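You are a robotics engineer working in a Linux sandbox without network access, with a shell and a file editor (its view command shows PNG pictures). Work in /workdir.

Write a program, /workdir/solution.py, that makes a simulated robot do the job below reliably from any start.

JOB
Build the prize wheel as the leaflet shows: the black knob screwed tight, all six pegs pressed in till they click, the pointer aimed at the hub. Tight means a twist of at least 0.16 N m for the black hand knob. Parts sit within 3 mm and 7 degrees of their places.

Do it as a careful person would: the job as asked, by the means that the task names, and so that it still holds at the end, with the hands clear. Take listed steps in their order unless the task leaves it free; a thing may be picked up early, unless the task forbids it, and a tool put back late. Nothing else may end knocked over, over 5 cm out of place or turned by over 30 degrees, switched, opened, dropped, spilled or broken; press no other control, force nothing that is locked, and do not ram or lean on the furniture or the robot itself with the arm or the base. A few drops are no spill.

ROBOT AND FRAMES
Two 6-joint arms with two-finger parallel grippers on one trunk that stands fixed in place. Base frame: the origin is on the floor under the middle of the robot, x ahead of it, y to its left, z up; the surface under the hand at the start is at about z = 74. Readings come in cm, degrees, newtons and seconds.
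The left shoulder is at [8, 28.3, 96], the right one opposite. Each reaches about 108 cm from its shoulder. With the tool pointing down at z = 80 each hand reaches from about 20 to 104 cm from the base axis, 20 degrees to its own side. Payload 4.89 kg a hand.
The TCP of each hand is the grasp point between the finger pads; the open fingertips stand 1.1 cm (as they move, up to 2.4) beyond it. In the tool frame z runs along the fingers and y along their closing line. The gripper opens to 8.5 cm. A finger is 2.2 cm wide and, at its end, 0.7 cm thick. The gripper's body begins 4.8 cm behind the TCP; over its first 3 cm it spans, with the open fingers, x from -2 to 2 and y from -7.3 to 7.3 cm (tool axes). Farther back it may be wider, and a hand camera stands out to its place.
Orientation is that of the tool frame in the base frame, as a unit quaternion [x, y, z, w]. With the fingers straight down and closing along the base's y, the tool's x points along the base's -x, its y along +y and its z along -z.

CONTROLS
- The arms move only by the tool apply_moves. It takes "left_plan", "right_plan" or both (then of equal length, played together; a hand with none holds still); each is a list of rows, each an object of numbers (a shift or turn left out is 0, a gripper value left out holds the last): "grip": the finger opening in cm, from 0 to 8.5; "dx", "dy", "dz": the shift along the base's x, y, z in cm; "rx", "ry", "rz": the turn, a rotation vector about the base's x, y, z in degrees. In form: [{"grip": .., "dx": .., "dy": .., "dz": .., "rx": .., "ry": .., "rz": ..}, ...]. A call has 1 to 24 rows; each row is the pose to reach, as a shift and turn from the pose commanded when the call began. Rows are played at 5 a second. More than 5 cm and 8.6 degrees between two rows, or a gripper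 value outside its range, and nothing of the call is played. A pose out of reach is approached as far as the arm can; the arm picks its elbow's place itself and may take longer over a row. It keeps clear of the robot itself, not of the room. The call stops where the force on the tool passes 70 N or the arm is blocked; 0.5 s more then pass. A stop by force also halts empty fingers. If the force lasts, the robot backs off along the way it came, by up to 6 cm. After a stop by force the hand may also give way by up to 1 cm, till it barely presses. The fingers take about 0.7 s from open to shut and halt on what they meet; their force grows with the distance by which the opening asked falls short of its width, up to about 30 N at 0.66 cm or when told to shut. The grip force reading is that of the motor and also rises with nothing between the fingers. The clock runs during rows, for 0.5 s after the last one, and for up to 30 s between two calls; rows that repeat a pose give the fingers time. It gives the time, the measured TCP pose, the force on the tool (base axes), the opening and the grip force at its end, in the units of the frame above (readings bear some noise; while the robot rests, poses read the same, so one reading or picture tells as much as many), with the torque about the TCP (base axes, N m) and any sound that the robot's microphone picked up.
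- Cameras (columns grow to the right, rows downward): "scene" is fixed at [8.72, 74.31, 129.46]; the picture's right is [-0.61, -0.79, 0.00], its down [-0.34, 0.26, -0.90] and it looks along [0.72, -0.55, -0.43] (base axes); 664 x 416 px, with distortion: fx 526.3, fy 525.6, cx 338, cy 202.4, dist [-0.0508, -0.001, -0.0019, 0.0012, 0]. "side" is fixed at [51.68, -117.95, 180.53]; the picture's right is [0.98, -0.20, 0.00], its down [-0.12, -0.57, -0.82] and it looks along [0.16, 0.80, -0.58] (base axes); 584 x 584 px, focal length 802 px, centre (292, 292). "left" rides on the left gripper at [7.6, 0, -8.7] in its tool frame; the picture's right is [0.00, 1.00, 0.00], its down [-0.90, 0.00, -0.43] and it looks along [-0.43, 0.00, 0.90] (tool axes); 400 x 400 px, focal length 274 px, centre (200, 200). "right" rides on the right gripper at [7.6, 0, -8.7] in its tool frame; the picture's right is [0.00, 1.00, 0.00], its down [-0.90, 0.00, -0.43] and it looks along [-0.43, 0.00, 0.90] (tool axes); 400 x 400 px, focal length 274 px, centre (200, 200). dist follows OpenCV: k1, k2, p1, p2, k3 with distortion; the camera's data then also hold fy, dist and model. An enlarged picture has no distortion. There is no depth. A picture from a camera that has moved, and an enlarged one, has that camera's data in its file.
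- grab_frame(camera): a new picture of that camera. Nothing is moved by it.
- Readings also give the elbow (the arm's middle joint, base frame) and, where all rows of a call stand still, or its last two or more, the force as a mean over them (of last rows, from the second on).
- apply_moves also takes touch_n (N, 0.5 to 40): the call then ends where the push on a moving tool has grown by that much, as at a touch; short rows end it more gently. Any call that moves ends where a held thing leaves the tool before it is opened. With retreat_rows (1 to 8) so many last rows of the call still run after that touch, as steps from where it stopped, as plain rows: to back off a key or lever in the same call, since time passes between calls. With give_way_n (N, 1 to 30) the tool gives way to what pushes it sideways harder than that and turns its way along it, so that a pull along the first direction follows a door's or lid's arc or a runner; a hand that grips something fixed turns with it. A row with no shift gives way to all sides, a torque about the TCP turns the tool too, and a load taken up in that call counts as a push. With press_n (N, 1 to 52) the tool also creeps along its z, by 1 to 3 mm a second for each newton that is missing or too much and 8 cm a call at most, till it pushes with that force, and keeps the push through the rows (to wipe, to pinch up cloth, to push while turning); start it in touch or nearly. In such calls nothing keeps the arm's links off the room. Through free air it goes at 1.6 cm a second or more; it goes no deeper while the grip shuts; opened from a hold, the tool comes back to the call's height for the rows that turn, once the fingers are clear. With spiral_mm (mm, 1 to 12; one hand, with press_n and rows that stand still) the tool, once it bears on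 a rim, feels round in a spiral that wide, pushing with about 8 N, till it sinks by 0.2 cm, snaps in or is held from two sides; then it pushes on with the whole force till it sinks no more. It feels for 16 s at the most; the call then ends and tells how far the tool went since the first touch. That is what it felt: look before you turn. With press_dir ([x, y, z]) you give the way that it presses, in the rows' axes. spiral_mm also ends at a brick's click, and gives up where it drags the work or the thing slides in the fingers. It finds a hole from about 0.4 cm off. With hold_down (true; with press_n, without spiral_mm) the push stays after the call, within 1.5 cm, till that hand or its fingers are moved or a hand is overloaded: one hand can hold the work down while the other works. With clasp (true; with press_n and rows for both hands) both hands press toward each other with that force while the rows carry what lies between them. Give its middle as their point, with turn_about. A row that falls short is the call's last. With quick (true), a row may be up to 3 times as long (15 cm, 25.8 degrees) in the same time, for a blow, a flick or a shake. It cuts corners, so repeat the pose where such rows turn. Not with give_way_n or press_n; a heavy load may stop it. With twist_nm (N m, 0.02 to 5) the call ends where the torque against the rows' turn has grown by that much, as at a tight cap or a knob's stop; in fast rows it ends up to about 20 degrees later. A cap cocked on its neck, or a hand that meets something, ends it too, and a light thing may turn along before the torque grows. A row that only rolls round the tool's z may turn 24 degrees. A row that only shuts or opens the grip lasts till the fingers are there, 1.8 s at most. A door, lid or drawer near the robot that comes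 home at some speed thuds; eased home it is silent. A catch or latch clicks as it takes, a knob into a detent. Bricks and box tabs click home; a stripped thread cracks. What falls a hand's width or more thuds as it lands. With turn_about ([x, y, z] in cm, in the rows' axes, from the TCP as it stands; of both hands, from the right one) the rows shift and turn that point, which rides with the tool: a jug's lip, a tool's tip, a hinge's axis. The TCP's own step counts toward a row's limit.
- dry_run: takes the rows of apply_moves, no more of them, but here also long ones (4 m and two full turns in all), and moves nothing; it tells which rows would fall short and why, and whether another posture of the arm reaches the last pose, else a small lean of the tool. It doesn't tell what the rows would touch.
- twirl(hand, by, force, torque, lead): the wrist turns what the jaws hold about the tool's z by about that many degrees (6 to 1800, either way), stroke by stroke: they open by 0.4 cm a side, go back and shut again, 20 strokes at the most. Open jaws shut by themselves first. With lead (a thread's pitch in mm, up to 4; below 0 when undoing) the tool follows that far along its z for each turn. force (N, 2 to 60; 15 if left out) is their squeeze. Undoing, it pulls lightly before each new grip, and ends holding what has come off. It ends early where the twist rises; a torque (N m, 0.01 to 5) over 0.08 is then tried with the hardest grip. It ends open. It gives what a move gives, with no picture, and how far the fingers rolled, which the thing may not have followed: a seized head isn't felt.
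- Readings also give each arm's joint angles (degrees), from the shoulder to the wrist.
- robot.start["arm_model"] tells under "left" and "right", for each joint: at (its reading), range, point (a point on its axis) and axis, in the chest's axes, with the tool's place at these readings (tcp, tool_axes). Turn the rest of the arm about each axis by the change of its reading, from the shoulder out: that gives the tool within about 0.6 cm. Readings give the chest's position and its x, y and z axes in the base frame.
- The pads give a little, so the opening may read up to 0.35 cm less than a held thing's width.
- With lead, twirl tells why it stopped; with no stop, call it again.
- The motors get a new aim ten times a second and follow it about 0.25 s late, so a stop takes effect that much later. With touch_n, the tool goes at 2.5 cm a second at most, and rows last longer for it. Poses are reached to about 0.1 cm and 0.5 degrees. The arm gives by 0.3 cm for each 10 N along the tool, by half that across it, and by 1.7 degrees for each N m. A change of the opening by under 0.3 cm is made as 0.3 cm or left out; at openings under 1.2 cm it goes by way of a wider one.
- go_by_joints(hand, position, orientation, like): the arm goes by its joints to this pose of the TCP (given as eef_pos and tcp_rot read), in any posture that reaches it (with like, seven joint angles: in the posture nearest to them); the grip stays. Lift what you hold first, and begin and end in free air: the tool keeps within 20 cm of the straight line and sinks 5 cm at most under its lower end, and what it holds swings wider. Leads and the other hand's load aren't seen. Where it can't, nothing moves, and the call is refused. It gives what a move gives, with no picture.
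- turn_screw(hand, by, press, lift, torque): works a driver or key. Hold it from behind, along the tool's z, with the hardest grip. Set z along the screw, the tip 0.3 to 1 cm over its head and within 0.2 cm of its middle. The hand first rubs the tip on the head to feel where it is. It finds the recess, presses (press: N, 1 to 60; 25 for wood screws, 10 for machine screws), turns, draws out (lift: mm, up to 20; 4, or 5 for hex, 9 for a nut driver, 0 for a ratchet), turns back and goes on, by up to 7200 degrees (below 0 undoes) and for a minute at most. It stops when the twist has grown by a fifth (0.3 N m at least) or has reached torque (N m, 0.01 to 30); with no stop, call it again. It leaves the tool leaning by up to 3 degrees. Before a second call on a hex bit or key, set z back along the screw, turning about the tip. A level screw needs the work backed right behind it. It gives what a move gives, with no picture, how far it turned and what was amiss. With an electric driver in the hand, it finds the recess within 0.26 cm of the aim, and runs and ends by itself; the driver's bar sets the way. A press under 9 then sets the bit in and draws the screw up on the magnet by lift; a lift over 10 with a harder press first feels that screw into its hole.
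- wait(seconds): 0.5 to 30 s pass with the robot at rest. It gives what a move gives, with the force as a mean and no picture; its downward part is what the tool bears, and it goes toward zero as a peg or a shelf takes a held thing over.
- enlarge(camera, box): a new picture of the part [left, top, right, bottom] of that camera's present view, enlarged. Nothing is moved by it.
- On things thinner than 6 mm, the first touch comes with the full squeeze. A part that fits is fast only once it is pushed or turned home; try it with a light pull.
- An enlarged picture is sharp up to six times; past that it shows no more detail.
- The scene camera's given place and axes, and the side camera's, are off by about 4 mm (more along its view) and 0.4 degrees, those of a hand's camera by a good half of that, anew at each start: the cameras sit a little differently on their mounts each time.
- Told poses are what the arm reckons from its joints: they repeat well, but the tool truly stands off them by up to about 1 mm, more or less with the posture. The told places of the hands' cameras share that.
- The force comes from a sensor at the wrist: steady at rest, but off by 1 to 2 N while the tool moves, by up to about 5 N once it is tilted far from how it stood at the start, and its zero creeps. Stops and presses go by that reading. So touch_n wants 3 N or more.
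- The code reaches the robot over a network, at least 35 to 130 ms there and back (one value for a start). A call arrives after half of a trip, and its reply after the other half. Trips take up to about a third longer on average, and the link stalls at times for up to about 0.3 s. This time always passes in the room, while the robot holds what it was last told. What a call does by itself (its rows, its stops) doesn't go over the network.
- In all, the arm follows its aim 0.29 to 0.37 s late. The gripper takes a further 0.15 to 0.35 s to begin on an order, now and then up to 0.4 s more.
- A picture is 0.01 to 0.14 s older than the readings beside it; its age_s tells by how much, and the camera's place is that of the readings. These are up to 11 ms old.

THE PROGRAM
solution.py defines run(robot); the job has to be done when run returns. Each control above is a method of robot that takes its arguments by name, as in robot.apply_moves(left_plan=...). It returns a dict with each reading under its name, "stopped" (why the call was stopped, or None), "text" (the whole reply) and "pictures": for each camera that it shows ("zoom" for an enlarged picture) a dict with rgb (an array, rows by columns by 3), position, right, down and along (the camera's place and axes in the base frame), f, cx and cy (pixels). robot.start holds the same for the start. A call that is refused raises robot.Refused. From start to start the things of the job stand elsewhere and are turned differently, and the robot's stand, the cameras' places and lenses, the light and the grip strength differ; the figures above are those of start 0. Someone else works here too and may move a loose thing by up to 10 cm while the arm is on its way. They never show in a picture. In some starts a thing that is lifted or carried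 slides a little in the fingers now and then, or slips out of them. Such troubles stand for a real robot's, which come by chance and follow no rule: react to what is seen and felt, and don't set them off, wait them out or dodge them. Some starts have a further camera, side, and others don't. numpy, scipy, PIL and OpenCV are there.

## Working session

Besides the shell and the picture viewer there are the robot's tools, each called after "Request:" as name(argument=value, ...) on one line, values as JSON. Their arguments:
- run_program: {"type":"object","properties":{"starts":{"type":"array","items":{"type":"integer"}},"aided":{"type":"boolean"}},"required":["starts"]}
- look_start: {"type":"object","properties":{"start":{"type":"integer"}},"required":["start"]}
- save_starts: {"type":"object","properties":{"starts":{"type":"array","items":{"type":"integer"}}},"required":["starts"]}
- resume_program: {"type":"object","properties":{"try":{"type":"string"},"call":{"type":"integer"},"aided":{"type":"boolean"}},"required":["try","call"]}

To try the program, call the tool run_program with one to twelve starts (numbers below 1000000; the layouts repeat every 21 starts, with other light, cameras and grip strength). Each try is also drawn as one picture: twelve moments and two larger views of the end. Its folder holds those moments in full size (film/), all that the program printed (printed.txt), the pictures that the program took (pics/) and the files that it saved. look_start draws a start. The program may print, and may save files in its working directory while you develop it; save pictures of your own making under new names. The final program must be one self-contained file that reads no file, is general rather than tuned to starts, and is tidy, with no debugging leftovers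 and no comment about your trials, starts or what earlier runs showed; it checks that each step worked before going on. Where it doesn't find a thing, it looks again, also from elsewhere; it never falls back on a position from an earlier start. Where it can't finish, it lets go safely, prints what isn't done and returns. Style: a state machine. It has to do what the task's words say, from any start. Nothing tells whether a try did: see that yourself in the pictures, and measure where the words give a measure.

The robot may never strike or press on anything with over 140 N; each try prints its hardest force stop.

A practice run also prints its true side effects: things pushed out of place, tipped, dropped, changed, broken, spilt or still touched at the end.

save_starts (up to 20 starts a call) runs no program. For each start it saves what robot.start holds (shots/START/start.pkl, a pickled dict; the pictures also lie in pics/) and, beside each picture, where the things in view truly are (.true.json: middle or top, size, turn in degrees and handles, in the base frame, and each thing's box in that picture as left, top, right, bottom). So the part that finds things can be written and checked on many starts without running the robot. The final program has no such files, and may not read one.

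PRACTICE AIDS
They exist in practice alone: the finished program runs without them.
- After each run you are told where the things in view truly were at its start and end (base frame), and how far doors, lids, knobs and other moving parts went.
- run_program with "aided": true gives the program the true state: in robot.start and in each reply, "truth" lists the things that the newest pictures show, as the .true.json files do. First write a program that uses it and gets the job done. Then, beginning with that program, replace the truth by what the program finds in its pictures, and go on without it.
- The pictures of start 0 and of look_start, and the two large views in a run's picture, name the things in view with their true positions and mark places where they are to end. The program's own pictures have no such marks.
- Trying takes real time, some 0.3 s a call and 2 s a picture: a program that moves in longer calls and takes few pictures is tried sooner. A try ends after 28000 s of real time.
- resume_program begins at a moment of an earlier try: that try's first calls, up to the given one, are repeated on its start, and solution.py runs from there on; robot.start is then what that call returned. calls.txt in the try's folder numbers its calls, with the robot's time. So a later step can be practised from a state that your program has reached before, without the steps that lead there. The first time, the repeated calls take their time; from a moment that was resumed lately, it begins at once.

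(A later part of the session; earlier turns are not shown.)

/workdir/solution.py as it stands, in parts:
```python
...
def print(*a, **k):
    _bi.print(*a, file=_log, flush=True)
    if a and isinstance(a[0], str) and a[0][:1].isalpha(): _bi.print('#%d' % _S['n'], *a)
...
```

```bash
cd /workdir; cp dev/final_048.py solution.py; python - <<'E'
import re
for r in ('032_start31','036_start68','037_start72','039_start90'):
    t=open(f'runs/{r}/log.txt').read()
    for m in re.finditer(r'== insert peg.*?\n(.*?)(?=== (?:check|recover))',t,re.S):
        b=m.group(0)
        if '== press' in b:
            print('-----',r); 
            pre=t[:m.start()].split('== aim peg')[-1]
            print('\n'.join(l[:200] for l in (pre+b).split('\n')))
E
grep -A7 "== insert peg" runs/057_start140/log.txt | cut -c1-200 | grep -v "^==\|^--" | head -50; grep HOLD runs/057_start140/log.txt
```

```text
----- 032_start31
  cpu 78
   #465 t941 l  [83.61 37.00 16.00 y69.3 l-54.8] F[0.2 2.1 1.6] T[-0.01, -0.09, 0.08] o1.25  
   #466 t942 l  [83.81 37.54 16.22 y68.8 l-60.3] F[0.2 2.  1.5] T[0.05, -0.09, 0.08] o1.25  
      fit v467 dark q1.00 [-0.05 -0.04  0.   -0.    0.   -0.  ]
        -> [76.83 19.34 3.80 y8.7 t0.0]
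== insert peg  cpu 78
   #468 t946 l  [77.57 21.17 8.04 y68.8 l-60.3] F[0.6 2.1 1.9] T[0.07, -0.08, 0.05] o1.25  
   #469 t948 l {'touch_n': 5} [77.55 21.17 6.98 y68.8 l-60.3] F[0.4 2.2 3.7] T[0.04, -0.08, 0.06] o1.25 STOP stopped in row 7 (left hand): touch 
      gap 0.79
   #470 t950 l {'press_n': 6} [77.60 21.18 6.97 y68.7 l-60.2] F[0.1 2.5 7.6] T[0.03, -0.06, 0.04] o1.25  
      gap 0.77
   #471 t967 l {'press_n': 10, 'spiral_mm': 4} [77.61 21.35 6.67 y70.0 l-60.6] F[-0.2 -0.4  8.6] T[-0.13, -0.08, 0.08] o1.25  ['the left tool went since the first touch: [0.02, 0.14, -0.29]']
      gap 0.49
== click peg  cpu 78
   #472 t969 l {'press_n': 12} [77.66 21.41 6.68 y70.1 l-60.6] F[ 2.1 -0.4 10.8] T[-0.19, -0.11, 0.11] o1.25  
      gap 0.49
   #473 t971 l {'press_n': 17} [77.76 21.47 6.64 y70.2 l-60.7] F[ 1.1  0.3 16. ] T[-0.23, -0.1, 0.15] o1.25  
      gap 0.46
   #474 t974 l {'press_n': 22} [77.75 21.49 6.36 y70.2 l-60.7] F[ 0.2  2.  20.7] T[-0.22, -0.06, 0.15] o1.25  
      gap 0.18
   #475 t976 l {'press_n': 27} [77.76 21.48 5.98 y70.2 l-60.9] F[-0.4  2.8 24.6] T[-0.35, -0.02, 0.13] o1.25  
   #476 t978 l  [77.79 21.51 6.07 y70.1 l-60.9] F[0.4 2.3 2. ] T[0.07, -0.12, 0.09] o1.82  
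   #477 t980 l  [77.62 21.41 7.67 y70.2 l-60.3] F[0.1 1.9 1.4] T[0.02, -0.09, 0.1] o1.82  
== press peg  cpu 78
   #478 t984 l  [76.76 19.29 9.75 y-7.0 l0.4] F[-0.3  0.  -0.2] T[-0.02, -0.04, 0.0] o0.00  
   #479 t987 l {'touch_n': 5} [76.78 19.29 7.73 y-7.0 l0.3] F[ 0.4  0.  -0.3] T[-0.03, 0.04, 0.02] o0.00  
press: the peg has fallen out of its hole

----- 036_start68
  cpu 46
   #402 t822 r  [86.81 -24.88 17.70 y-81.6 l-50.4] F[-0.1 -1.5  2.1] T[-0.05, -0.02, -0.07] o1.27  
   #403 t823 r  [87.80 -24.21 18.25 y-84.4 l-60.4] F[-0.2 -1.6  1.9] T[-0.09, 0.0, -0.07] o1.27  
      fit v404 dark q0.90 [ 0.16 -0.29 -0.   -0.   -0.    0.  ]
        -> [85.65 -1.38 3.80 y-99.2 t0.0]
== insert peg  cpu 46
   #405 t828 r  [85.83 -3.35 8.05 y-84.4 l-60.4] F[ 0.1 -1.5  2.2] T[-0.15, 0.01, -0.03] o1.27  
   #406 t830 r {'touch_n': 5} [85.87 -3.34 6.75 y-84.3 l-60.5] F[ 0.3 -1.4  3.6] T[-0.08, 0.01, -0.04] o1.27 STOP stopped in row 8 (right hand): touch 
      gap 0.61
   #407 t832 r {'press_n': 6} [85.89 -3.35 6.74 y-84.3 l-60.6] F[ 0.2 -1.3  5.4] T[-0.07, 0.02, -0.03] o1.27  
      gap 0.60
== click peg  cpu 46
   #408 t836 r {'press_n': 12} [85.92 -3.41 6.69 y-84.6 l-61.1] F[ 1.  -1.8 11.5] T[0.14, -0.03, -0.15] o1.25  
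      gap 0.56
   #409 t839 r {'press_n': 15} [85.95 -3.39 6.63 y-84.5 l-61.0] F[-0.2 -1.4 14.3] T[0.13, 0.04, -0.03] o1.25  
      gap 0.50
   #410 t842 r {'press_n': 20} [85.99 -3.40 6.18 y-84.7 l-61.5] F[-0.3 -0.5 18.2] T[0.19, 0.05, -0.07] o1.27  
      gap 0.07
   #411 t846 r {'press_n': 27} [86.03 -3.43 5.55 y-84.4 l-61.5] F[ 1.3 -1.7 26.7] T[0.36, 0.01, -0.14] o1.27  
   #412 t848 r  [86.02 -3.45 5.64 y-84.6 l-61.9] F[-0.1 -1.7  2.6] T[-0.07, 0.03, -0.06] o1.85  
   #413 t849 r  [85.82 -3.40 6.79 y-84.2 l-60.5] F[-0.1 -1.6  1.7] T[-0.07, 0.0, -0.07] o1.85  
== press peg  cpu 46
   #414 t854 r  [85.61 -1.32 9.80 y18.3 l0.3] F[-0.6 -0.2  0.1] T[0.05, -0.1, 0.0] o0.00  
   #415 t855 r  [85.60 -1.33 9.79 y18.2 l0.4] F[-0.2 -0.5  0.2] T[0.08, -0.04, 0.0] o0.00  
   #416 t858 r {'touch_n': 5} [85.58 -1.31 7.73 y18.3 l0.3] F[-0.1 -0.4  0. ] T[0.08, -0.03, 0.0] o0.00  
press: the peg has fallen out of its hole

----- 037_start72
  cpu 47
   #322 t707 r  [73.91 -13.86 13.28 y-48.2 l-17.6] F[-1.   1.  -0.2] T[-0.13, -0.1, -0.01] o1.24  
   #323 t712 r  [83.39 -1.55 12.49 y24.8 l30.3] F[ 0.  -0.1 -0.4] T[0.04, -0.09, 0.01] o1.24  
      fit v324 dark q1.00 [-0.08  0.13  0.    0.   -0.    0.  ]
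        -> [87.63 0.50 3.80 y-95.2 t0.0]
== insert peg  cpu 47
   #325 t714 r  [86.29 -0.06 8.62 y24.8 l30.2] F[ 0.   0.5 -0.1] T[-0.05, -0.06, -0.03] o1.24  
   #326 t716 r {'touch_n': 5} [86.27 -0.05 7.33 y24.8 l30.3] F[0.3 0.3 0.9] T[0.02, -0.1, -0.02] o1.24 STOP stopped in row 8 (right hand): touch 
      gap 0.62
   #327 t719 r {'press_n': 6} [86.31 -0.06 7.29 y24.8 l30.7] F[-0.4 -0.1  5.7] T[0.02, -0.21, -0.05] o1.24  
      gap 0.59
== click peg  cpu 47
   #328 t722 r {'press_n': 12} [86.38 -0.04 7.26 y25.0 l31.0] F[ 1.3  0.  12.1] T[0.06, -0.32, -0.05] o1.24  
      gap 0.57
   #329 t726 r {'press_n': 15} [86.39 -0.04 7.24 y25.1 l31.0] F[-0.1 -0.4 15.3] T[0.1, -0.3, -0.03] o1.24  
      gap 0.55
   #330 t729 r {'press_n': 20} [86.42 -0.11 6.89 y25.0 l31.5] F[-1.  -1.2 18.6] T[0.1, -0.37, -0.04] o1.24  
      gap 0.21
   #331 t732 r {'press_n': 27} [86.51 -0.23 6.15 y24.8 l31.8] F[-2.5 -5.1 27.6] T[0.12, -0.37, -0.13] o1.24  
   #332 t735 r  [86.49 -0.27 6.21 y24.8 l31.9] F[-0.4  0.5  1.2] T[0.05, -0.11, -0.02] o1.84  
   #333 t736 r  [86.30 -0.02 6.83 y24.8 l30.1] F[-0.1  0.4 -0.4] T[-0.03, -0.1, -0.04] o1.84  
== press peg  cpu 47
   #334 t739 r  [87.41 0.42 9.80 y19.6 l4.5] F[0.2 0.7 0.1] T[-0.11, 0.04, 0.01] o0.00  
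   #335 t742 r {'touch_n': 5} [87.41 0.45 7.70 y19.6 l4.5] F[-0.1  0.7  0.4] T[-0.1, 0.0, -0.01] o0.00  
press: the peg has fallen out of its hole

----- 039_start90
  cpu 78
   #418 t882 l  [69.23 -11.85 16.01 y-115.7 l-55.2] F[-2.4  0.7  0.5] T[-0.08, -0.21, -0.27] o1.27  
   #419 t883 l  [69.28 -11.27 16.20 y-116.5 l-60.2] F[-1.8  0.7  1.5] T[-0.18, -0.1, -0.24] o1.27  
      fit v420 dark q1.00 [-0.02  0.09  0.    0.   -0.   -0.  ]
        -> [82.69 2.30 3.80 y-71.3 t0.0]
== insert peg  cpu 78
   #421 t887 l  [81.80 0.46 8.19 y-116.5 l-60.2] F[-1.9  0.3  1.9] T[-0.2, -0.08, -0.23] o1.27  
   #422 t889 l {'touch_n': 5} [81.81 0.51 6.74 y-116.5 l-60.6] F[-1.9  0.2  2.4] T[-0.12, -0.05, -0.17] o1.27 STOP stopped in row 9 (left hand): touch 
      gap 0.51
== click peg  cpu 78
   #423 t892 l {'press_n': 12} [81.86 0.43 6.39 y-116.6 l-61.0] F[-2.9  0.8 13.8] T[0.06, -0.21, -0.24] o1.27  
      gap 0.17
   #424 t896 l {'press_n': 15} [81.86 0.42 6.29 y-116.5 l-61.1] F[-2.7  1.4 14.4] T[0.23, -0.25, -0.21] o1.24  
      gap 0.08
   #425 t899 l {'press_n': 20} [81.90 0.45 6.02 y-116.5 l-61.4] F[-3.3  1.9 18.8] T[0.2, -0.24, -0.24] o1.24  
      gap -0.18
   #426 t902 l {'press_n': 27} [81.94 0.47 5.71 y-116.7 l-61.5] F[-3.1  4.4 27.2] T[0.36, -0.07, -0.35] o1.24  
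   #427 t905 l  [81.93 0.48 5.81 y-116.7 l-61.7] F[-2.   0.3  2.5] T[-0.13, -0.07, -0.22] o1.84  
   #428 t907 l  [81.80 0.51 6.89 y-116.7 l-60.5] F[-2.3  0.   1.4] T[-0.15, -0.12, -0.26] o1.84  
== press peg  cpu 78
   #429 t911 l  [82.62 2.36 9.82 y-18.1 l0.5] F[ 0.4 -1.3  0.9] T[0.19, 0.04, -0.02] o0.00  
   #430 t914 l {'touch_n': 5} [82.66 2.35 8.39 y-18.1 l0.5] F[-0.1 -0.7  1.1] T[0.15, -0.03, -0.01] o0.00 STOP stopped in row 9 (left hand): touch ['heard: snap']

   #222 t546 r  [88.27 -0.71 8.59 y35.9 l6.2] F[-0.1 -0.6  0.1] T[0.09, -0.01, 0.04] o1.25  
   #223 t549 r {'touch_n': 5} [88.29 -0.72 7.14 y35.9 l6.2] F[ 0.  -0.6  1. ] T[0.1, -0.06, 0.03] o1.25 STOP stopped in row 9 (right hand): touch 
      gap 0.47
   #224 t552 r {'press_n': 12} [88.35 -0.67 6.40 y35.7 l6.6] F[-0.4  1.1 12.2] T[0.13, 0.02, 0.01] o1.25  ['heard: snap']
   #225 t554 r {'press_n': 12} [88.33 -0.68 6.40 y35.7 l6.6] F[-0.7  0.7 12.1] T[0.12, 0.02, 0.0] o1.25  
   #226 t556 r  [88.31 -0.70 6.44 y35.7 l6.6] F[-0.3 -0.6  0.1] T[0.08, -0.05, 0.02] o1.82  
   #245 t594 l  [91.10 6.31 8.58 y-23.8 l6.4] F[ 0.  -0.6 -0.8] T[0.09, -0.02, 0.02] o1.28  
   #246 t596 l {'touch_n': 5} [91.11 6.30 7.15 y-23.8 l6.4] F[ 0.2 -0.3  0.2] T[0.01, 0.01, 0.02] o1.28 STOP stopped in row 9 (left hand): touch 
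      gap 0.45
   #247 t599 l {'press_n': 12} [91.15 6.25 6.32 y-23.8 l6.7] F[-0.8 -1.3 10.8] T[-0.02, 0.01, 0.0] o1.28  ['heard: snap']
   #248 t601 l {'press_n': 12} [91.15 6.26 6.32 y-23.8 l6.7] F[-0.8 -1.5 10.9] T[0.03, 0.03, 0.03] o1.28  
   #249 t603 l  [91.15 6.29 6.30 y-23.7 l6.7] F[ 0.6 -0.2 -0.3] T[0.08, 0.0, 0.02] o1.89  
   #267 t636 r  [80.95 -1.49 8.53 y21.6 l-0.3] F[-0.3 -0.6  0.3] T[0.09, -0.03, 0.03] o1.28  
   #268 t638 r {'touch_n': 5} [81.00 -1.45 7.07 y21.6 l-0.3] F[-0.1 -0.3  1.9] T[0.04, 0.03, 0.02] o1.28 STOP stopped in row 9 (right hand): touch 
      gap 0.47
   #269 t642 r {'press_n': 12} [81.08 -1.51 6.29 y21.3 l0.2] F[-0.8 -3.3 11.2] T[0.02, 0.04, 0.01] o1.28  ['heard: snap']
   #270 t644 r {'press_n': 12} [81.04 -1.50 6.29 y21.3 l0.2] F[-0.1 -2.3 11.5] T[0.04, -0.01, 0.0] o1.28  
   #271 t646 r  [81.03 -1.52 6.35 y21.3 l0.2] F[ 0.1 -0.6 -0.2] T[0.08, 0.02, 0.02] o1.89  
   #291 t684 l  [86.78 12.16 8.55 y-8.5 l0.2] F[ 0.  -0.1 -0.9] T[0.01, -0.01, 0.02] o1.28  
   #292 t686 l {'touch_n': 5} [86.76 12.10 7.11 y-8.5 l0.2] F[-0.4 -0.2  0.4] T[-0.01, -0.06, 0.01] o1.28 STOP stopped in row 9 (left hand): touch 
      gap 0.48
   #293 t690 l {'press_n': 12} [86.83 12.04 6.32 y-8.7 l0.4] F[-1.7 -1.3  9.9] T[0.01, -0.02, 0.0] o1.28  ['heard: snap']
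   #294 t692 l {'press_n': 12} [86.84 12.04 6.31 y-8.6 l0.6] F[-1.  -1.  11.9] T[0.01, -0.06, 0.01] o1.28  
   #295 t693 l  [86.85 12.04 6.28 y-8.6 l0.6] F[-0.6 -0.6 -1.1] T[0.08, -0.08, 0.02] o1.89  
   #314 t727 r  [76.58 4.42 8.50 y21.1 l0.4] F[ 0.2 -0.7 -0.1] T[0.1, 0.01, 0.03] o1.28  
   #315 t729 r {'touch_n': 5} [76.63 4.43 7.09 y21.1 l0.4] F[ 0.3 -0.4  1.5] T[0.09, 0.0, 0.04] o1.28 STOP stopped in row 9 (right hand): touch 
      gap 0.47
   #316 t733 r {'press_n': 12} [76.64 4.48 6.33 y20.8 l0.5] F[-2.7 -1.1 10. ] T[0.04, 0.1, 0.01] o1.28  ['heard: snap']
   #317 t734 r {'press_n': 12} [76.63 4.53 6.31 y20.7 l0.6] F[-3.  -1.4 11.9] T[0.06, 0.07, 0.01] o1.28  
   #318 t736 r  [76.63 4.53 6.25 y20.7 l0.5] F[ 0.  -0.2  0.1] T[0.04, 0.01, 0.02] o1.89  
   #335 t763 r  [79.55 11.24 8.42 y36.0 l2.8] F[ 0.2 -0.3  0.3] T[0.05, 0.04, 0.03] o1.25  
   #336 t766 r {'touch_n': 5} [79.59 11.25 7.01 y36.1 l2.8] F[ 0.  -0.4  1.1] T[0.08, -0.02, 0.04] o1.25 STOP stopped in row 9 (right hand): touch 
      gap 0.46
   #337 t769 r {'press_n': 12} [79.64 11.27 6.30 y36.0 l3.3] F[ 0.4 -0.9 11.4] T[0.03, -0.02, 0.01] o1.25  ['heard: snap']
   #338 t771 r {'press_n': 12} [79.64 11.27 6.30 y36.0 l3.3] F[ 0.3 -0.8 11.9] T[0.01, -0.03, 0.01] o1.25  
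   #339 t774 r  [79.62 11.30 6.36 y36.0 l3.3] F[ 0.3 -0.3  0.1] T[0.05, 0.04, 0.02] o1.82  
      HOLD v66 disc true offset [ 0.03 -0.02 -0.03] yaw -38.0 tilt 0 
      HOLD v89 wheel true offset [-0.03  0.06 -0.05] yaw 7.0 tilt 0 
      HOLD v110 washer true offset [0.04 0.03 0.01] yaw -15.0 tilt 0 
      HOLD v131 knob true offset [-0.1   0.03 -0.05] yaw 66.0 tilt 1 
      HOLD v221 peg true offset [ 0.05 -0.01 -0.06] yaw -69.0 tilt 1 
      HOLD v244 peg true offset [-0.03 -0.01 -0.08] yaw -83.0 tilt 0 
      HOLD v266 peg true offset [-0.03  0.01 -0.05] yaw -69.0 tilt 1 
      HOLD v290 peg true offset [ 0.01  0.03 -0.02] yaw -68.0 tilt 0 
      HOLD v313 peg true offset [ 0.08 -0.04 -0.03] yaw -69.0 tilt 0 
      HOLD v334 peg true offset [ 0.04 -0.04 -0.03] yaw -69.0 tilt 0 
      HOLD v357 post true offset [ 0.08  0.05 -0.04] yaw -83.0 tilt 0 
      HOLD v377 pointer true offset [ 0.03 -0.02 -0.1 ] yaw 6.0 tilt 0 
```

```bash
cd /workdir; cat > solution.py <<'E'
def run(robot):
    r = robot.start
    print({k: r[k] for k in ('stopped', 'left_torque', 'left_wrist_force', 'left_joint angles', 'left_opening')})
    robot.grab_frame(camera='scene')
E
```

```text
(no output)
```

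Request:
resume_program(try="049_start132", call=215)

```text
start 132: the program ran to its end; ended at 528 s after 1 calls; force stops 0; side effects: wheel knob is still touched; picture: runs/058_start132/film.png
truly, at the start (base frame, cm): walnut wheel base middle [80.9, 7.5, 77.6], turned -70.0 degrees; white bearing disc middle [63.1, 7.8, 74.4], turned -5.0 degrees; rainbow wheel middle [75.9, 35.2, 75.4], turned -99.0 degrees; thick brass washer middle [83.7, -26.6, 76.3], turned 88.0 degrees; square pointer post middle [83.5, -16.3, 77.3], turned -90.0 degrees; red pointer middle [83.1, -21.5, 76.6], turned 0.0 degrees; white wheel peg middle [66.2, -18.4, 76.2], turned -90.0 degrees; white wheel peg middle [70.8, -18.4, 76.2], turned -90.0 degrees; white wheel peg middle [66.2, -23.0, 76.2], turned -90.0 degrees; white wheel peg middle [70.8, -23.0, 76.2], turned -90.0 degrees; white wheel peg middle [66.2, -27.6, 76.2], turned -90.0 degrees; white wheel peg middle [70.8, -27.6, 76.2], turned -90.0 degrees; black hand knob middle [64.6, -11.5, 75.3], turned 131.0 degrees
truly, at the end (base frame, cm): walnut wheel base middle [80.2, 7.3, 77.6], turned -89.0 degrees; white bearing disc middle [80.2, 9.3, 76.4], turned -18.0 degrees; rainbow wheel middle [80.2, 9.2, 78.2], turned -89.0 degrees; thick brass washer middle [80.2, 9.2, 79.9], turned 164.0 degrees; square pointer post middle [83.5, -16.3, 77.3], turned -90.0 degrees; red pointer middle [83.1, -21.5, 76.6], turned 0.0 degrees; white wheel peg middle [66.2, -18.4, 76.2], turned -90.0 degrees; white wheel peg middle [70.8, -18.4, 76.2], turned -90.0 degrees; white wheel peg middle [66.2, -23.0, 76.2], turned -90.0 degrees; white wheel peg middle [70.8, -23.0, 76.2], turned -90.0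 degrees; white wheel peg middle [66.2, -27.6, 76.2], turned -90.0 degrees; white wheel peg middle [70.8, -27.6, 76.2], turned -90.0 degrees; black hand knob middle [80.2, 9.2, 81.5], turned -175.0 degrees; leaflet middle [111.2, 8.0, 87.3], turned -87.0 degrees
{'stopped': None, 'left_torque': [0.33, -0.01, 0.02], 'left_wrist_force': [0.1, -0.9, 1.2], 'left_joint angles': [14.5, 52.4, 0.0, 58.7, 110.8, 90.5, 15.7], 'left_opening': 3.53}
```

Request:
resume_program(try="049_start132", call=216)

```text
start 132: the program ran to its end; ended at 533 s after 1 calls; force stops 0; side effects: wheel knob is still touched; picture: runs/059_start132/film.png
truly, at the start (base frame, cm): walnut wheel base middle [80.9, 7.5, 77.6], turned -70.0 degrees; white bearing disc middle [63.1, 7.8, 74.4], turned -5.0 degrees; rainbow wheel middle [75.9, 35.2, 75.4], turned -99.0 degrees; thick brass washer middle [83.7, -26.6, 76.3], turned 88.0 degrees; square pointer post middle [83.5, -16.3, 77.3], turned -90.0 degrees; red pointer middle [83.1, -21.5, 76.6], turned 0.0 degrees; white wheel peg middle [66.2, -18.4, 76.2], turned -90.0 degrees; white wheel peg middle [70.8, -18.4, 76.2], turned -90.0 degrees; white wheel peg middle [66.2, -23.0, 76.2], turned -90.0 degrees; white wheel peg middle [70.8, -23.0, 76.2], turned -90.0 degrees; white wheel peg middle [66.2, -27.6, 76.2], turned -90.0 degrees; white wheel peg middle [70.8, -27.6, 76.2], turned -90.0 degrees; black hand knob middle [64.6, -11.5, 75.3], turned 131.0 degrees
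truly, at the end (base frame, cm): walnut wheel base middle [80.1, 7.4, 77.6], turned -90.0 degrees; rainbow wheel middle [80.2, 9.3, 78.3], turned -90.0 degrees; thick brass washer middle [80.1, 9.3, 79.9], turned 164.0 degrees; square pointer post middle [83.5, -16.3, 77.3], turned -90.0 degrees; red pointer middle [83.1, -21.5, 76.6], turned 0.0 degrees; white wheel peg middle [66.2, -18.4, 76.2], turned -90.0 degrees; white wheel peg middle [70.8, -18.4, 76.2], turned -90.0 degrees; white wheel peg middle [66.2, -23.0, 76.2], turned -90.0 degrees; white wheel peg middle [70.8, -23.0, 76.2], turned -90.0 degrees; white wheel peg middle [66.2, -27.6, 76.2], turned -90.0 degrees; white wheel peg middle [70.8, -27.6, 76.2], turned -90.0 degrees; black hand knob middle [80.2, 9.3, 81.6], turned 116.0 degrees; leaflet middle [111.2, 8.0, 87.3], turned -87.0 degrees
{'stopped': None, 'left_torque': [0.14, -0.31, 0.08], 'left_wrist_force': [-3.0, -0.1, 2.6], 'left_joint angles': [14.4, 52.0, 0.0, 59.6, 111.8, 90.3, -54.3], 'left_opening': 3.53}
```

Request:
resume_program(try="049_start132", call=217)

```text
start 132: the program ran to its end; ended at 534 s after 1 calls; force stops 0; side effects: wheel knob is still touched; picture: runs/060_start132/film.png
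truly, at the start (base frame, cm): walnut wheel base middle [80.9, 7.5, 77.6], turned -70.0 degrees; white bearing disc middle [63.1, 7.8, 74.4], turned -5.0 degrees; rainbow wheel middle [75.9, 35.2, 75.4], turned -99.0 degrees; thick brass washer middle [83.7, -26.6, 76.3], turned 88.0 degrees; square pointer post middle [83.5, -16.3, 77.3], turned -90.0 degrees; red pointer middle [83.1, -21.5, 76.6], turned 0.0 degrees; white wheel peg middle [66.2, -18.4, 76.2], turned -90.0 degrees; white wheel peg middle [70.8, -18.4, 76.2], turned -90.0 degrees; white wheel peg middle [66.2, -23.0, 76.2], turned -90.0 degrees; white wheel peg middle [70.8, -23.0, 76.2], turned -90.0 degrees; white wheel peg middle [66.2, -27.6, 76.2], turned -90.0 degrees; white wheel peg middle [70.8, -27.6, 76.2], turned -90.0 degrees; black hand knob middle [64.6, -11.5, 75.3], turned 131.0 degrees
truly, at the end (base frame, cm): walnut wheel base middle [80.2, 7.4, 77.6], turned -90.0 degrees; rainbow wheel middle [80.2, 9.3, 78.2], turned -90.0 degrees; thick brass washer middle [80.2, 9.3, 79.8], turned 164.0 degrees; square pointer post middle [83.5, -16.3, 77.3], turned -90.0 degrees; red pointer middle [83.1, -21.5, 76.6], turned 0.0 degrees; white wheel peg middle [66.2, -18.4, 76.2], turned -90.0 degrees; white wheel peg middle [70.8, -18.4, 76.2], turned -90.0 degrees; white wheel peg middle [66.2, -23.0, 76.2], turned -90.0 degrees; white wheel peg middle [70.8, -23.0, 76.2], turned -90.0 degrees; white wheel peg middle [66.2, -27.6, 76.2], turned -90.0 degrees; white wheel peg middle [70.8, -27.6, 76.2], turned -90.0 degrees; black hand knob middle [80.2, 9.3, 81.5], turned 108.0 degrees; leaflet middle [111.2, 8.0, 87.3], turned -87.0 degrees
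{'stopped': 'stopped in row 4 (left hand): the torque grew by the amount asked; the commanded pose is now the measured one', 'left_torque': [0.11, -0.18, -0.11], 'left_wrist_force': [-1.3, 0.8, 1.6], 'left_joint angles': [14.4, 51.8, 0.0, 60.3, 112.7, 90.4, -62.4], 'left_opening': 3.53}
```

Request:
resume_program(try="049_start132", call=222)

```text
start 132: the program ran to its end; ended at 542 s after 1 calls; force stops 0; side effects: none; picture: runs/061_start132/film.png
truly, at the start (base frame, cm): walnut wheel base middle [80.9, 7.5, 77.6], turned -70.0 degrees; white bearing disc middle [63.1, 7.8, 74.4], turned -5.0 degrees; rainbow wheel middle [75.9, 35.2, 75.4], turned -99.0 degrees; thick brass washer middle [83.7, -26.6, 76.3], turned 88.0 degrees; square pointer post middle [83.5, -16.3, 77.3], turned -90.0 degrees; red pointer middle [83.1, -21.5, 76.6], turned 0.0 degrees; white wheel peg middle [66.2, -18.4, 76.2], turned -90.0 degrees; white wheel peg middle [70.8, -18.4, 76.2], turned -90.0 degrees; white wheel peg middle [66.2, -23.0, 76.2], turned -90.0 degrees; white wheel peg middle [70.8, -23.0, 76.2], turned -90.0 degrees; white wheel peg middle [66.2, -27.6, 76.2], turned -90.0 degrees; white wheel peg middle [70.8, -27.6, 76.2], turned -90.0 degrees; black hand knob middle [64.6, -11.5, 75.3], turned 131.0 degrees
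truly, at the end (base frame, cm): walnut wheel base middle [80.2, 7.4, 77.6], turned -90.0 degrees; rainbow wheel middle [80.2, 9.3, 78.2], turned -90.0 degrees; thick brass washer middle [80.2, 9.3, 79.8], turned 164.0 degrees; square pointer post middle [83.5, -16.3, 77.3], turned -90.0 degrees; red pointer middle [83.1, -21.5, 76.6], turned 0.0 degrees; white wheel peg middle [66.2, -18.4, 76.2], turned -90.0 degrees; white wheel peg middle [70.8, -18.4, 76.2], turned -90.0 degrees; white wheel peg middle [66.2, -23.0, 76.2], turned -90.0 degrees; white wheel peg middle [70.8, -23.0, 76.2], turned -90.0 degrees; white wheel peg middle [66.2, -27.6, 76.2], turned -90.0 degrees; white wheel peg middle [70.8, -27.6, 76.2], turned -90.0 degrees; black hand knob middle [80.2, 9.3, 81.5], turned 98.0 degrees; leaflet middle [111.2, 8.0, 87.3], turned -87.0 degrees
{'stopped': None, 'left_torque': [0.0, -0.03, 0.0], 'left_wrist_force': [-0.1, 0.0, 1.1], 'left_joint angles': [14.4, 52.4, 0.0, 58.7, 110.6, 90.0, -73.6], 'left_opening': 4.16}
```

```bash
cd /workdir; cp dev/final_048.py solution.py
```

```text
(no output)
```

```bash
cd /workdir; cat > solution.py <<'E'
def run(robot):
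    r = robot.start
    print({k: r[k] for k in ('stopped', 'left_eef_pos', 'left_torque', 'left_wrist_force', 'left_joint angles', 'left_opening')})
    robot.grab_frame(camera='scene')
E
```

```text
(no output)
```

Request:
resume_program(try="049_start132", call=155)

```text
start 132: the program ran to its end; ended at 280 s after 1 calls; force stops 0; side effects: wheel knob is still touched; picture: runs/062_start132/film.png
truly, at the start (base frame, cm): walnut wheel base middle [80.9, 7.5, 77.6], turned -70.0 degrees; white bearing disc middle [63.1, 7.8, 74.4], turned -5.0 degrees; rainbow wheel middle [75.9, 35.2, 75.4], turned -99.0 degrees; thick brass washer middle [83.7, -26.6, 76.3], turned 88.0 degrees; square pointer post middle [83.5, -16.3, 77.3], turned -90.0 degrees; red pointer middle [83.1, -21.5, 76.6], turned 0.0 degrees; white wheel peg middle [66.2, -18.4, 76.2], turned -90.0 degrees; white wheel peg middle [70.8, -18.4, 76.2], turned -90.0 degrees; white wheel peg middle [66.2, -23.0, 76.2], turned -90.0 degrees; white wheel peg middle [70.8, -23.0, 76.2], turned -90.0 degrees; white wheel peg middle [66.2, -27.6, 76.2], turned -90.0 degrees; white wheel peg middle [70.8, -27.6, 76.2], turned -90.0 degrees; black hand knob middle [64.6, -11.5, 75.3], turned 131.0 degrees
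truly, at the end (base frame, cm): walnut wheel base middle [80.9, 7.4, 77.6], turned -70.0 degrees; white bearing disc middle [80.2, 9.3, 76.4], turned 1.0 degrees; rainbow wheel middle [80.3, 9.2, 78.2], turned -70.0 degrees; thick brass washer middle [80.2, 9.2, 79.8], turned -177.0 degrees; square pointer post middle [83.5, -16.3, 77.3], turned -90.0 degrees; red pointer middle [83.1, -21.5, 76.6], turned 0.0 degrees; white wheel peg middle [66.2, -18.4, 76.2], turned -90.0 degrees; white wheel peg middle [70.8, -18.4, 76.2], turned -90.0 degrees; white wheel peg middle [66.2, -23.0, 76.2], turned -90.0 degrees; white wheel peg middle [70.8, -23.0, 76.2], turned -90.0 degrees; white wheel peg middle [66.2, -27.6, 76.2], turned -90.0 degrees; white wheel peg middle [70.8, -27.6, 76.2], turned -90.0 degrees; black hand knob middle [80.2, 9.2, 82.2], turned -39.0 degrees; leaflet middle [111.2, 8.0, 87.3], turned -87.0 degrees
{'stopped': None, 'left_eef_pos': [80.23, 9.18, 84.17], 'left_torque': [0.16, 0.12, 0.01], 'left_wrist_force': [0.3, -0.3, 1.1], 'left_joint angles': [14.4, 51.7, 0.0, 59.1, 110.9, 90.1, -144.9], 'left_opening': 3.53}
```

Request:
resume_program(try="049_start132", call=173)

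```text
start 132: the program ran to its end; ended at 356 s after 1 calls; force stops 0; side effects: wheel knob is still touched; picture: runs/063_start132/film.png
truly, at the start (base frame, cm): walnut wheel base middle [80.9, 7.5, 77.6], turned -70.0 degrees; white bearing disc middle [63.1, 7.8, 74.4], turned -5.0 degrees; rainbow wheel middle [75.9, 35.2, 75.4], turned -99.0 degrees; thick brass washer middle [83.7, -26.6, 76.3], turned 88.0 degrees; square pointer post middle [83.5, -16.3, 77.3], turned -90.0 degrees; red pointer middle [83.1, -21.5, 76.6], turned 0.0 degrees; white wheel peg middle [66.2, -18.4, 76.2], turned -90.0 degrees; white wheel peg middle [70.8, -18.4, 76.2], turned -90.0 degrees; white wheel peg middle [66.2, -23.0, 76.2], turned -90.0 degrees; white wheel peg middle [70.8, -23.0, 76.2], turned -90.0 degrees; white wheel peg middle [66.2, -27.6, 76.2], turned -90.0 degrees; white wheel peg middle [70.8, -27.6, 76.2], turned -90.0 degrees; black hand knob middle [64.6, -11.5, 75.3], turned 131.0 degrees
truly, at the end (base frame, cm): walnut wheel base middle [80.6, 7.3, 77.6], turned -75.0 degrees; rainbow wheel middle [80.1, 9.1, 78.2], turned -75.0 degrees; thick brass washer middle [80.1, 9.1, 79.9], turned 178.0 degrees; square pointer post middle [83.5, -16.3, 77.3], turned -90.0 degrees; red pointer middle [83.1, -21.5, 76.6], turned 0.0 degrees; white wheel peg middle [66.2, -18.4, 76.2], turned -90.0 degrees; white wheel peg middle [70.8, -18.4, 76.2], turned -90.0 degrees; white wheel peg middle [66.2, -23.0, 76.2], turned -90.0 degrees; white wheel peg middle [70.8, -23.0, 76.2], turned -90.0 degrees; white wheel peg middle [66.2, -27.6, 76.2], turned -90.0 degrees; white wheel peg middle [70.8, -27.6, 76.2], turned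 -90.0 degrees; black hand knob middle [80.1, 9.1, 82.0], turned 81.0 degrees; leaflet middle [111.2, 8.0, 87.3], turned -87.0 degrees
{'stopped': None, 'left_eef_pos': [80.21, 9.13, 84.02], 'left_torque': [0.21, 0.13, 0.02], 'left_wrist_force': [3.4, -2.6, 3.9], 'left_joint angles': [14.5, 51.8, 0.0, 59.3, 111.3, 90.3, -145.0], 'left_opening': 3.53}
```

Request:
resume_program(try="049_start132", call=191)

```text
start 132: the program ran to its end; ended at 428 s after 1 calls; force stops 0; side effects: wheel knob is still touched; picture: runs/064_start132/film.png
truly, at the start (base frame, cm): walnut wheel base middle [80.9, 7.5, 77.6], turned -70.0 degrees; white bearing disc middle [63.1, 7.8, 74.4], turned -5.0 degrees; rainbow wheel middle [75.9, 35.2, 75.4], turned -99.0 degrees; thick brass washer middle [83.7, -26.6, 76.3], turned 88.0 degrees; square pointer post middle [83.5, -16.3, 77.3], turned -90.0 degrees; red pointer middle [83.1, -21.5, 76.6], turned 0.0 degrees; white wheel peg middle [66.2, -18.4, 76.2], turned -90.0 degrees; white wheel peg middle [70.8, -18.4, 76.2], turned -90.0 degrees; white wheel peg middle [66.2, -23.0, 76.2], turned -90.0 degrees; white wheel peg middle [70.8, -23.0, 76.2], turned -90.0 degrees; white wheel peg middle [66.2, -27.6, 76.2], turned -90.0 degrees; white wheel peg middle [70.8, -27.6, 76.2], turned -90.0 degrees; black hand knob middle [64.6, -11.5, 75.3], turned 131.0 degrees
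truly, at the end (base frame, cm): walnut wheel base middle [80.4, 7.2, 77.7], turned -81.0 degrees; rainbow wheel middle [80.1, 9.1, 78.3], turned -81.0 degrees; thick brass washer middle [80.1, 9.1, 79.9], turned 172.0 degrees; square pointer post middle [83.5, -16.3, 77.3], turned -90.0 degrees; red pointer middle [83.1, -21.5, 76.6], turned 0.0 degrees; white wheel peg middle [66.2, -18.4, 76.2], turned -90.0 degrees; white wheel peg middle [70.8, -18.4, 76.2], turned -90.0 degrees; white wheel peg middle [66.2, -23.0, 76.2], turned -90.0 degrees; white wheel peg middle [70.8, -23.0, 76.2], turned -90.0 degrees; white wheel peg middle [66.2, -27.6, 76.2], turned -90.0 degrees; white wheel peg middle [70.8, -27.6, 76.2], turned -90.0 degrees; black hand knob middle [80.1, 9.1, 81.8], turned -158.0 degrees; leaflet middle [111.2, 8.0, 87.3], turned -87.0 degrees
{'stopped': None, 'left_eef_pos': [80.21, 9.15, 83.86], 'left_torque': [0.17, 0.16, 0.03], 'left_wrist_force': [2.9, -4.1, 3.8], 'left_joint angles': [14.4, 52.0, 0.0, 59.1, 111.1, 90.1, -145.2], 'left_opening': 3.53}
```

```bash
cd /workdir; cp dev/final_048.py solution.py; sed -n '/== insert knob/,/== check knob/p' runs/057_start132/log.txt | cut -c1-190 | head -90
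```

```text
== insert knob  cpu 22
   #130 t242 l  [80.21 9.23 11.47 y-10.6 l0.2] F[-0.3  0.7  1.1] T[-0.12, -0.05, 0.0] o3.53  
   #131 t245 l {'touch_n': 5} [80.22 9.20 10.23 y-10.4 l0.2] F[-0.2 -0.2  1.6] T[0.02, -0.03, 0.0] o3.53 STOP stopped in row 9 (left hand): touch 
== thread knob  cpu 22
   #132 t246 l {'press_n': 3} [80.22 9.20 10.23 y-10.4 l0.2] F[-0.2 -0.1  3.1] T[0.01, -0.02, 0.01] o3.53  
   #133 t251 l {'press_n': 3, 'twist_nm': 0.1} [80.15 9.20 10.19 y-129.4 l0.0] F[-1.5 -1.2  3.8] T[-0.16, 0.16, 0.04] o3.53  
   #134 t254 l {'press_n': 3, 'twist_nm': 0.1} [80.13 9.24 10.18 y-159.2 l-0.1] F[-2.4 -1.8  1.8] T[-0.18, 0.06, 0.03] o3.53  
   #135 t254 l  [80.13 9.24 10.18 y-159.4 l-0.1] F[-2.4 -1.5  1.7] T[-0.21, 0.06, 0.02] o3.53  
   #136 t256 l {'touch_n': 3} [80.14 9.25 10.18 y-159.4 l-0.1] F[-0.6 -0.5  0.6] T[-0.08, -0.04, 0.01] o3.53 STOP stopped in row 4 (left hand): touch 
   #137 t257 l  [80.14 9.25 10.18 y-159.4 l0.0] F[-2.5 -1.5  1. ] T[-0.07, 0.0, 0.01] o3.53  
== tighten knob  cpu 22
   #138 t258 l  [80.21 9.30 10.18 y-159.3 l-0.5] F[-0.4  0.   0.6] T[-0.01, -0.04, -0.02] o4.69  
   #139 t263 l  [80.21 9.30 10.19 y-1.4 l0.0] F[-0.3 -0.4  0.9] T[0.05, -0.03, 0.0] o4.69  
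   #140 t268 l  [80.21 9.30 10.20 y140.7 l0.0] F[-0.8  0.3  0.3] T[-0.06, -0.11, 0.0] o4.69  
   #141 t270 l  [80.19 9.26 10.22 y140.7 l-0.0] F[-1.7 -1.5  0.8] T[-0.12, 0.01, 0.0] o3.53  
   #142 t275 l {'twist_nm': 0.1} [80.19 9.26 10.20 y71.0 l-0.2] F[-0.3  0.5  1.5] T[-0.06, 0.02, 0.03] o3.53  
   #143 t280 l {'twist_nm': 0.1} [80.19 9.26 10.17 y1.5 l0.0] F[ 0.4 -0.2  0.3] T[0.02, 0.07, 0.02] o3.53  
   #144 t284 l {'twist_nm': 0.1} [80.19 9.25 10.15 y-68.5 l0.0] F[0.  0.4 0.7] T[-0.07, 0.01, 0.02] o3.53  
   #145 t289 l {'twist_nm': 0.1} [80.18 9.26 10.13 y-138.1 l-0.1] F[ 0.  -0.1  0.9] T[0.0, 0.02, 0.03] o3.53  
   #146 t292 l {'twist_nm': 0.1} [80.19 9.28 10.12 y-159.0 l-0.1] F[-0.4  0.   0.7] T[-0.03, -0.03, 0.02] o3.53  
   #147 t293 l  [80.19 9.28 10.12 y-159.5 l-0.1] F[-0.1  0.1  0.9] T[-0.04, 0.0, 0.0] o4.69  
   #148 t298 l  [80.21 9.30 10.13 y-1.4 l0.1] F[-0.1 -0.4  0.9] T[0.03, 0.0, 0.0] o4.69  
   #149 t302 l  [80.22 9.30 10.14 y140.6 l0.1] F[-0.2  0.3  0.5] T[-0.07, -0.01, -0.01] o4.69  
   #150 t305 l  [80.20 9.28 10.15 y140.6 l0.0] F[-0.4  0.3  3.2] T[-0.07, -0.01, -0.02] o3.53  
   #151 t311 l {'twist_nm': 0.1} [80.20 9.28 10.13 y71.0 l0.0] F[-0.5 -0.3  3.3] T[0.02, -0.02, 0.03] o3.53  
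   #152 t316 l {'twist_nm': 0.1} [80.20 9.28 10.11 y1.4 l0.1] F[-0.3  0.1  3.4] T[-0.03, 0.01, 0.03] o3.53  
   #153 t320 l {'twist_nm': 0.1} [80.20 9.28 10.08 y-68.7 l0.2] F[ 0.2 -0.1  3.6] T[0.01, 0.07, 0.02] o3.53  
   #154 t325 l {'twist_nm': 0.1} [80.19 9.28 10.06 y-138.2 l0.1] F[-0.3 -0.2  3.6] T[0.01, -0.02, 0.03] o3.53  
   #155 t327 l {'twist_nm': 0.1} [80.19 9.28 10.05 y-159.3 l0.0] F[0.3 0.  3.7] T[0.0, 0.07, 0.03] o3.53  
   #156 t329 l  [80.20 9.27 9.94 y-159.3 l0.0] F[0.1 0.3 1. ] T[-0.04, 0.02, -0.01] o4.69  
   #157 t334 l  [80.20 9.28 9.98 y-1.5 l0.0] F[-0.3  0.9  0.8] T[-0.14, -0.03, 0.01] o4.69  
   #158 t338 l  [80.21 9.26 9.99 y140.7 l0.0] F[-0.2  0.5  0.7] T[-0.08, -0.02, -0.01] o4.69  
   #159 t340 l  [80.20 9.26 10.01 y140.7 l0.0] F[-0.6  0.1  1.2] T[-0.1, 0.0, 0.0] o3.53  
   #160 t346 l {'twist_nm': 0.1} [80.19 9.25 9.98 y70.8 l0.0] F[-0.1  0.1  1.3] T[-0.06, -0.03, 0.03] o3.53  
   #161 t351 l {'twist_nm': 0.1} [80.19 9.26 9.96 y1.1 l0.0] F[ 0.1 -0.1  1.6] T[0.01, -0.01, 0.04] o3.53  
   #162 t356 l {'twist_nm': 0.1} [80.19 9.27 9.94 y-68.7 l0.0] F[0.  0.1 1.7] T[-0.01, 0.01, 0.03] o3.53  
   #163 t360 l {'twist_nm': 0.1} [80.19 9.28 9.93 y-138.4 l0.0] F[0.2 0.4 1.1] T[-0.07, 0.05, 0.04] o3.53  
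   #164 t363 l {'twist_nm': 0.1} [80.19 9.27 9.92 y-159.1 l0.0] F[-0.3  0.3  0.9] T[-0.06, -0.02, 0.02] o3.53  
   #165 t364 l  [80.19 9.27 9.93 y-159.6 l0.0] F[-0.6  0.3  1.1] T[-0.05, -0.07, 0.0] o4.69  
   #166 t369 l  [80.19 9.28 9.89 y-1.5 l-0.1] F[0.5 0.3 0.8] T[-0.05, 0.08, 0.0] o4.69  
   #167 t374 l  [80.20 9.28 9.91 y140.8 l-0.1] F[0.4 0.4 0.5] T[-0.07, 0.07, -0.01] o4.69  
   #168 t375 l  [80.19 9.27 9.92 y140.8 l-0.1] F[0.4 0.5 0.6] T[-0.08, 0.08, -0.01] o3.53  
   #169 t382 l {'twist_nm': 0.1} [80.18 9.26 9.90 y71.0 l-0.1] F[-0.4  0.4  1. ] T[-0.07, -0.03, 0.03] o3.53  
   #170 t387 l {'twist_nm': 0.1} [80.18 9.27 9.88 y1.1 l-0.1] F[0.1 0.4 1. ] T[-0.06, 0.03, 0.03] o3.53  
   #171 t392 l {'twist_nm': 0.1} [80.18 9.27 9.82 y-68.7 l-0.2] F[0.2 0.3 0.9] T[-0.05, 0.06, 0.04] o3.53  
   #172 t396 l {'twist_nm': 0.1} [80.19 9.27 9.80 y-138.2 l-0.1] F[-0.5  0.2  1. ] T[-0.05, -0.05, 0.03] o3.53  
   #173 t399 l {'twist_nm': 0.1} [80.19 9.27 9.79 y-159.4 l-0.1] F[-0.5  0.7  0.6] T[-0.11, -0.06, 0.04] o3.53  
   #174 t400 l  [80.19 9.27 9.79 y-159.4 l-0.1] F[-0.3  0.6  0.9] T[-0.1, -0.03, 0.01] o4.69  
   #175 t405 l  [80.19 9.28 9.78 y-1.4 l0.0] F[-0.2  0.   0.5] T[-0.02, 0.0, -0.01] o4.69  
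   #176 t410 l  [80.20 9.28 9.79 y140.7 l0.0] F[-0.4  0.6  0.9] T[-0.08, -0.04, 0.0] o4.69  
   #177 t411 l  [80.19 9.26 9.83 y140.7 l-0.1] F[-0.3  0.4  3.5] T[-0.13, 0.08, -0.03] o3.53  
   #178 t417 l {'twist_nm': 0.1} [80.18 9.26 9.81 y70.9 l-0.1] F[-0.4  0.1  2.8] T[-0.04, 0.0, 0.03] o3.53  
   #179 t422 l {'twist_nm': 0.1} [80.17 9.28 9.78 y1.1 l-0.1] F[-0.3  0.2  3.3] T[-0.04, 0.03, 0.03] o3.53  
   #180 t427 l {'twist_nm': 0.1} [80.19 9.30 9.78 y-68.7 l-0.1] F[-0.5  0.6  3.4] T[-0.09, -0.02, 0.04] o3.53  
   #181 t432 l {'twist_nm': 0.1} [80.21 9.29 9.75 y-138.4 l-0.0] F[-0.4  0.6  3.8] T[-0.12, -0.01, 0.03] o3.53  
   #182 t434 l {'twist_nm': 0.1} [80.21 9.28 9.75 y-159.4 l-0.1] F[-0.3  0.   4. ] T[-0.03, -0.01, 0.05] o3.53  
   #183 t435 l  [80.18 9.28 9.66 y-159.4 l-0.1] F[-0.1  0.1  1.1] T[-0.03, 0.0, 0.0] o4.69  
   #184 t440 l  [80.18 9.28 9.67 y-1.4 l-0.1] F[0.4 0.4 0.7] T[-0.06, 0.08, 0.01] o4.69  
   #185 t445 l  [80.18 9.28 9.69 y140.8 l-0.1] F[-0.4  0.8  0.4] T[-0.13, -0.04, 0.01] o4.69  
   #186 t447 l  [80.17 9.27 9.71 y140.7 l-0.1] F[-0.7  0.3  0.8] T[-0.12, -0.02, 0.0] o3.53  
   #187 t452 l {'twist_nm': 0.1} [80.16 9.27 9.68 y71.1 l-0.1] F[0.2 0.3 1. ] T[-0.05, 0.07, 0.04] o3.53  
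   #188 t457 l {'twist_nm': 0.1} [80.16 9.28 9.66 y1.4 l-0.1] F[0.  0.4 0.6] T[-0.06, 0.02, 0.06] o3.53  
   #189 t462 l {'twist_nm': 0.1} [80.17 9.28 9.64 y-68.4 l-0.1] F[ 0.3 -0.3  1. ] T[0.02, 0.05, 0.02] o3.53  
   #190 t467 l {'twist_nm': 0.1} [80.17 9.28 9.61 y-138.3 l-0.1] F[0.7 0.3 0.6] T[-0.05, 0.1, 0.03] o3.53  
   #191 t469 l {'twist_nm': 0.1} [80.18 9.28 9.59 y-159.4 l-0.1] F[0.1 0.9 0.6] T[-0.14, 0.03, 0.03] o3.53  
   #192 t470 l  [80.18 9.28 9.59 y-159.4 l-0.1] F[0.1 0.7 0.4] T[-0.12, 0.03, 0.0] o4.69  
   #193 t475 l  [80.18 9.29 9.60 y-1.4 l0.0] F[0.3 0.2 0.8] T[-0.04, 0.04, 0.0] o4.69  
   #194 t480 l  [80.19 9.29 9.61 y140.6 l-0.1] F[0.3 0.4 0.6] T[-0.06, 0.05, 0.01] o4.69  
   #195 t482 l  [80.18 9.28 9.63 y140.6 l-0.1] F[0.2 0.1 1.1] T[-0.08, 0.09, 0.0] o3.53  
   #196 t488 l {'twist_nm': 0.1} [80.18 9.28 9.60 y71.0 l-0.1] F[0.  0.4 1. ] T[-0.07, 0.03, 0.04] o3.53  
   #197 t493 l {'twist_nm': 0.1} [80.17 9.28 9.58 y1.3 l-0.1] F[-0.4  0.1  1. ] T[-0.01, -0.05, 0.04] o3.53  
   #198 t497 l {'twist_nm': 0.1} [80.18 9.28 9.56 y-53.6 l-0.2] F[0.  0.3 0.5] T[-0.04, 0.01, -0.16] o3.53 STOP stopped in row 17 (left hand): the torque grew by the amount asked; the comman
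   #199 t498 l  [80.18 9.28 9.56 y-55.7 l-0.1] F[-0.4 -0.1  0.9] T[-0.03, -0.06, 0.18] o3.53  
   #200 t500 l  [80.18 9.29 9.56 y-58.4 l-0.2] F[ 0.2 -0.3  1.3] T[0.03, 0.05, 0.21] o3.53  
   #201 t502 l  [80.18 9.29 9.56 y-61.5 l-0.1] F[0.  0.8 0.3] T[-0.12, 0.01, 0.24] o3.53  
   #202 t504 l  [80.18 9.29 9.56 y-64.5 l-0.1] F[0.1 0.6 0.5] T[-0.11, 0.01, 0.25] o3.53  
   #203 t505 l  [80.18 9.28 9.56 y-65.0 l-0.1] F[0.  0.7 0.7] T[-0.11, 0.02, 0.0] o4.16  
   #204 t507 l  [80.18 9.25 12.42 y-65.0 l-0.1] F[ 0.  -0.3  0.6] T[0.04, 0.0, 0.0] o4.16  
== check knob  cpu 23
```

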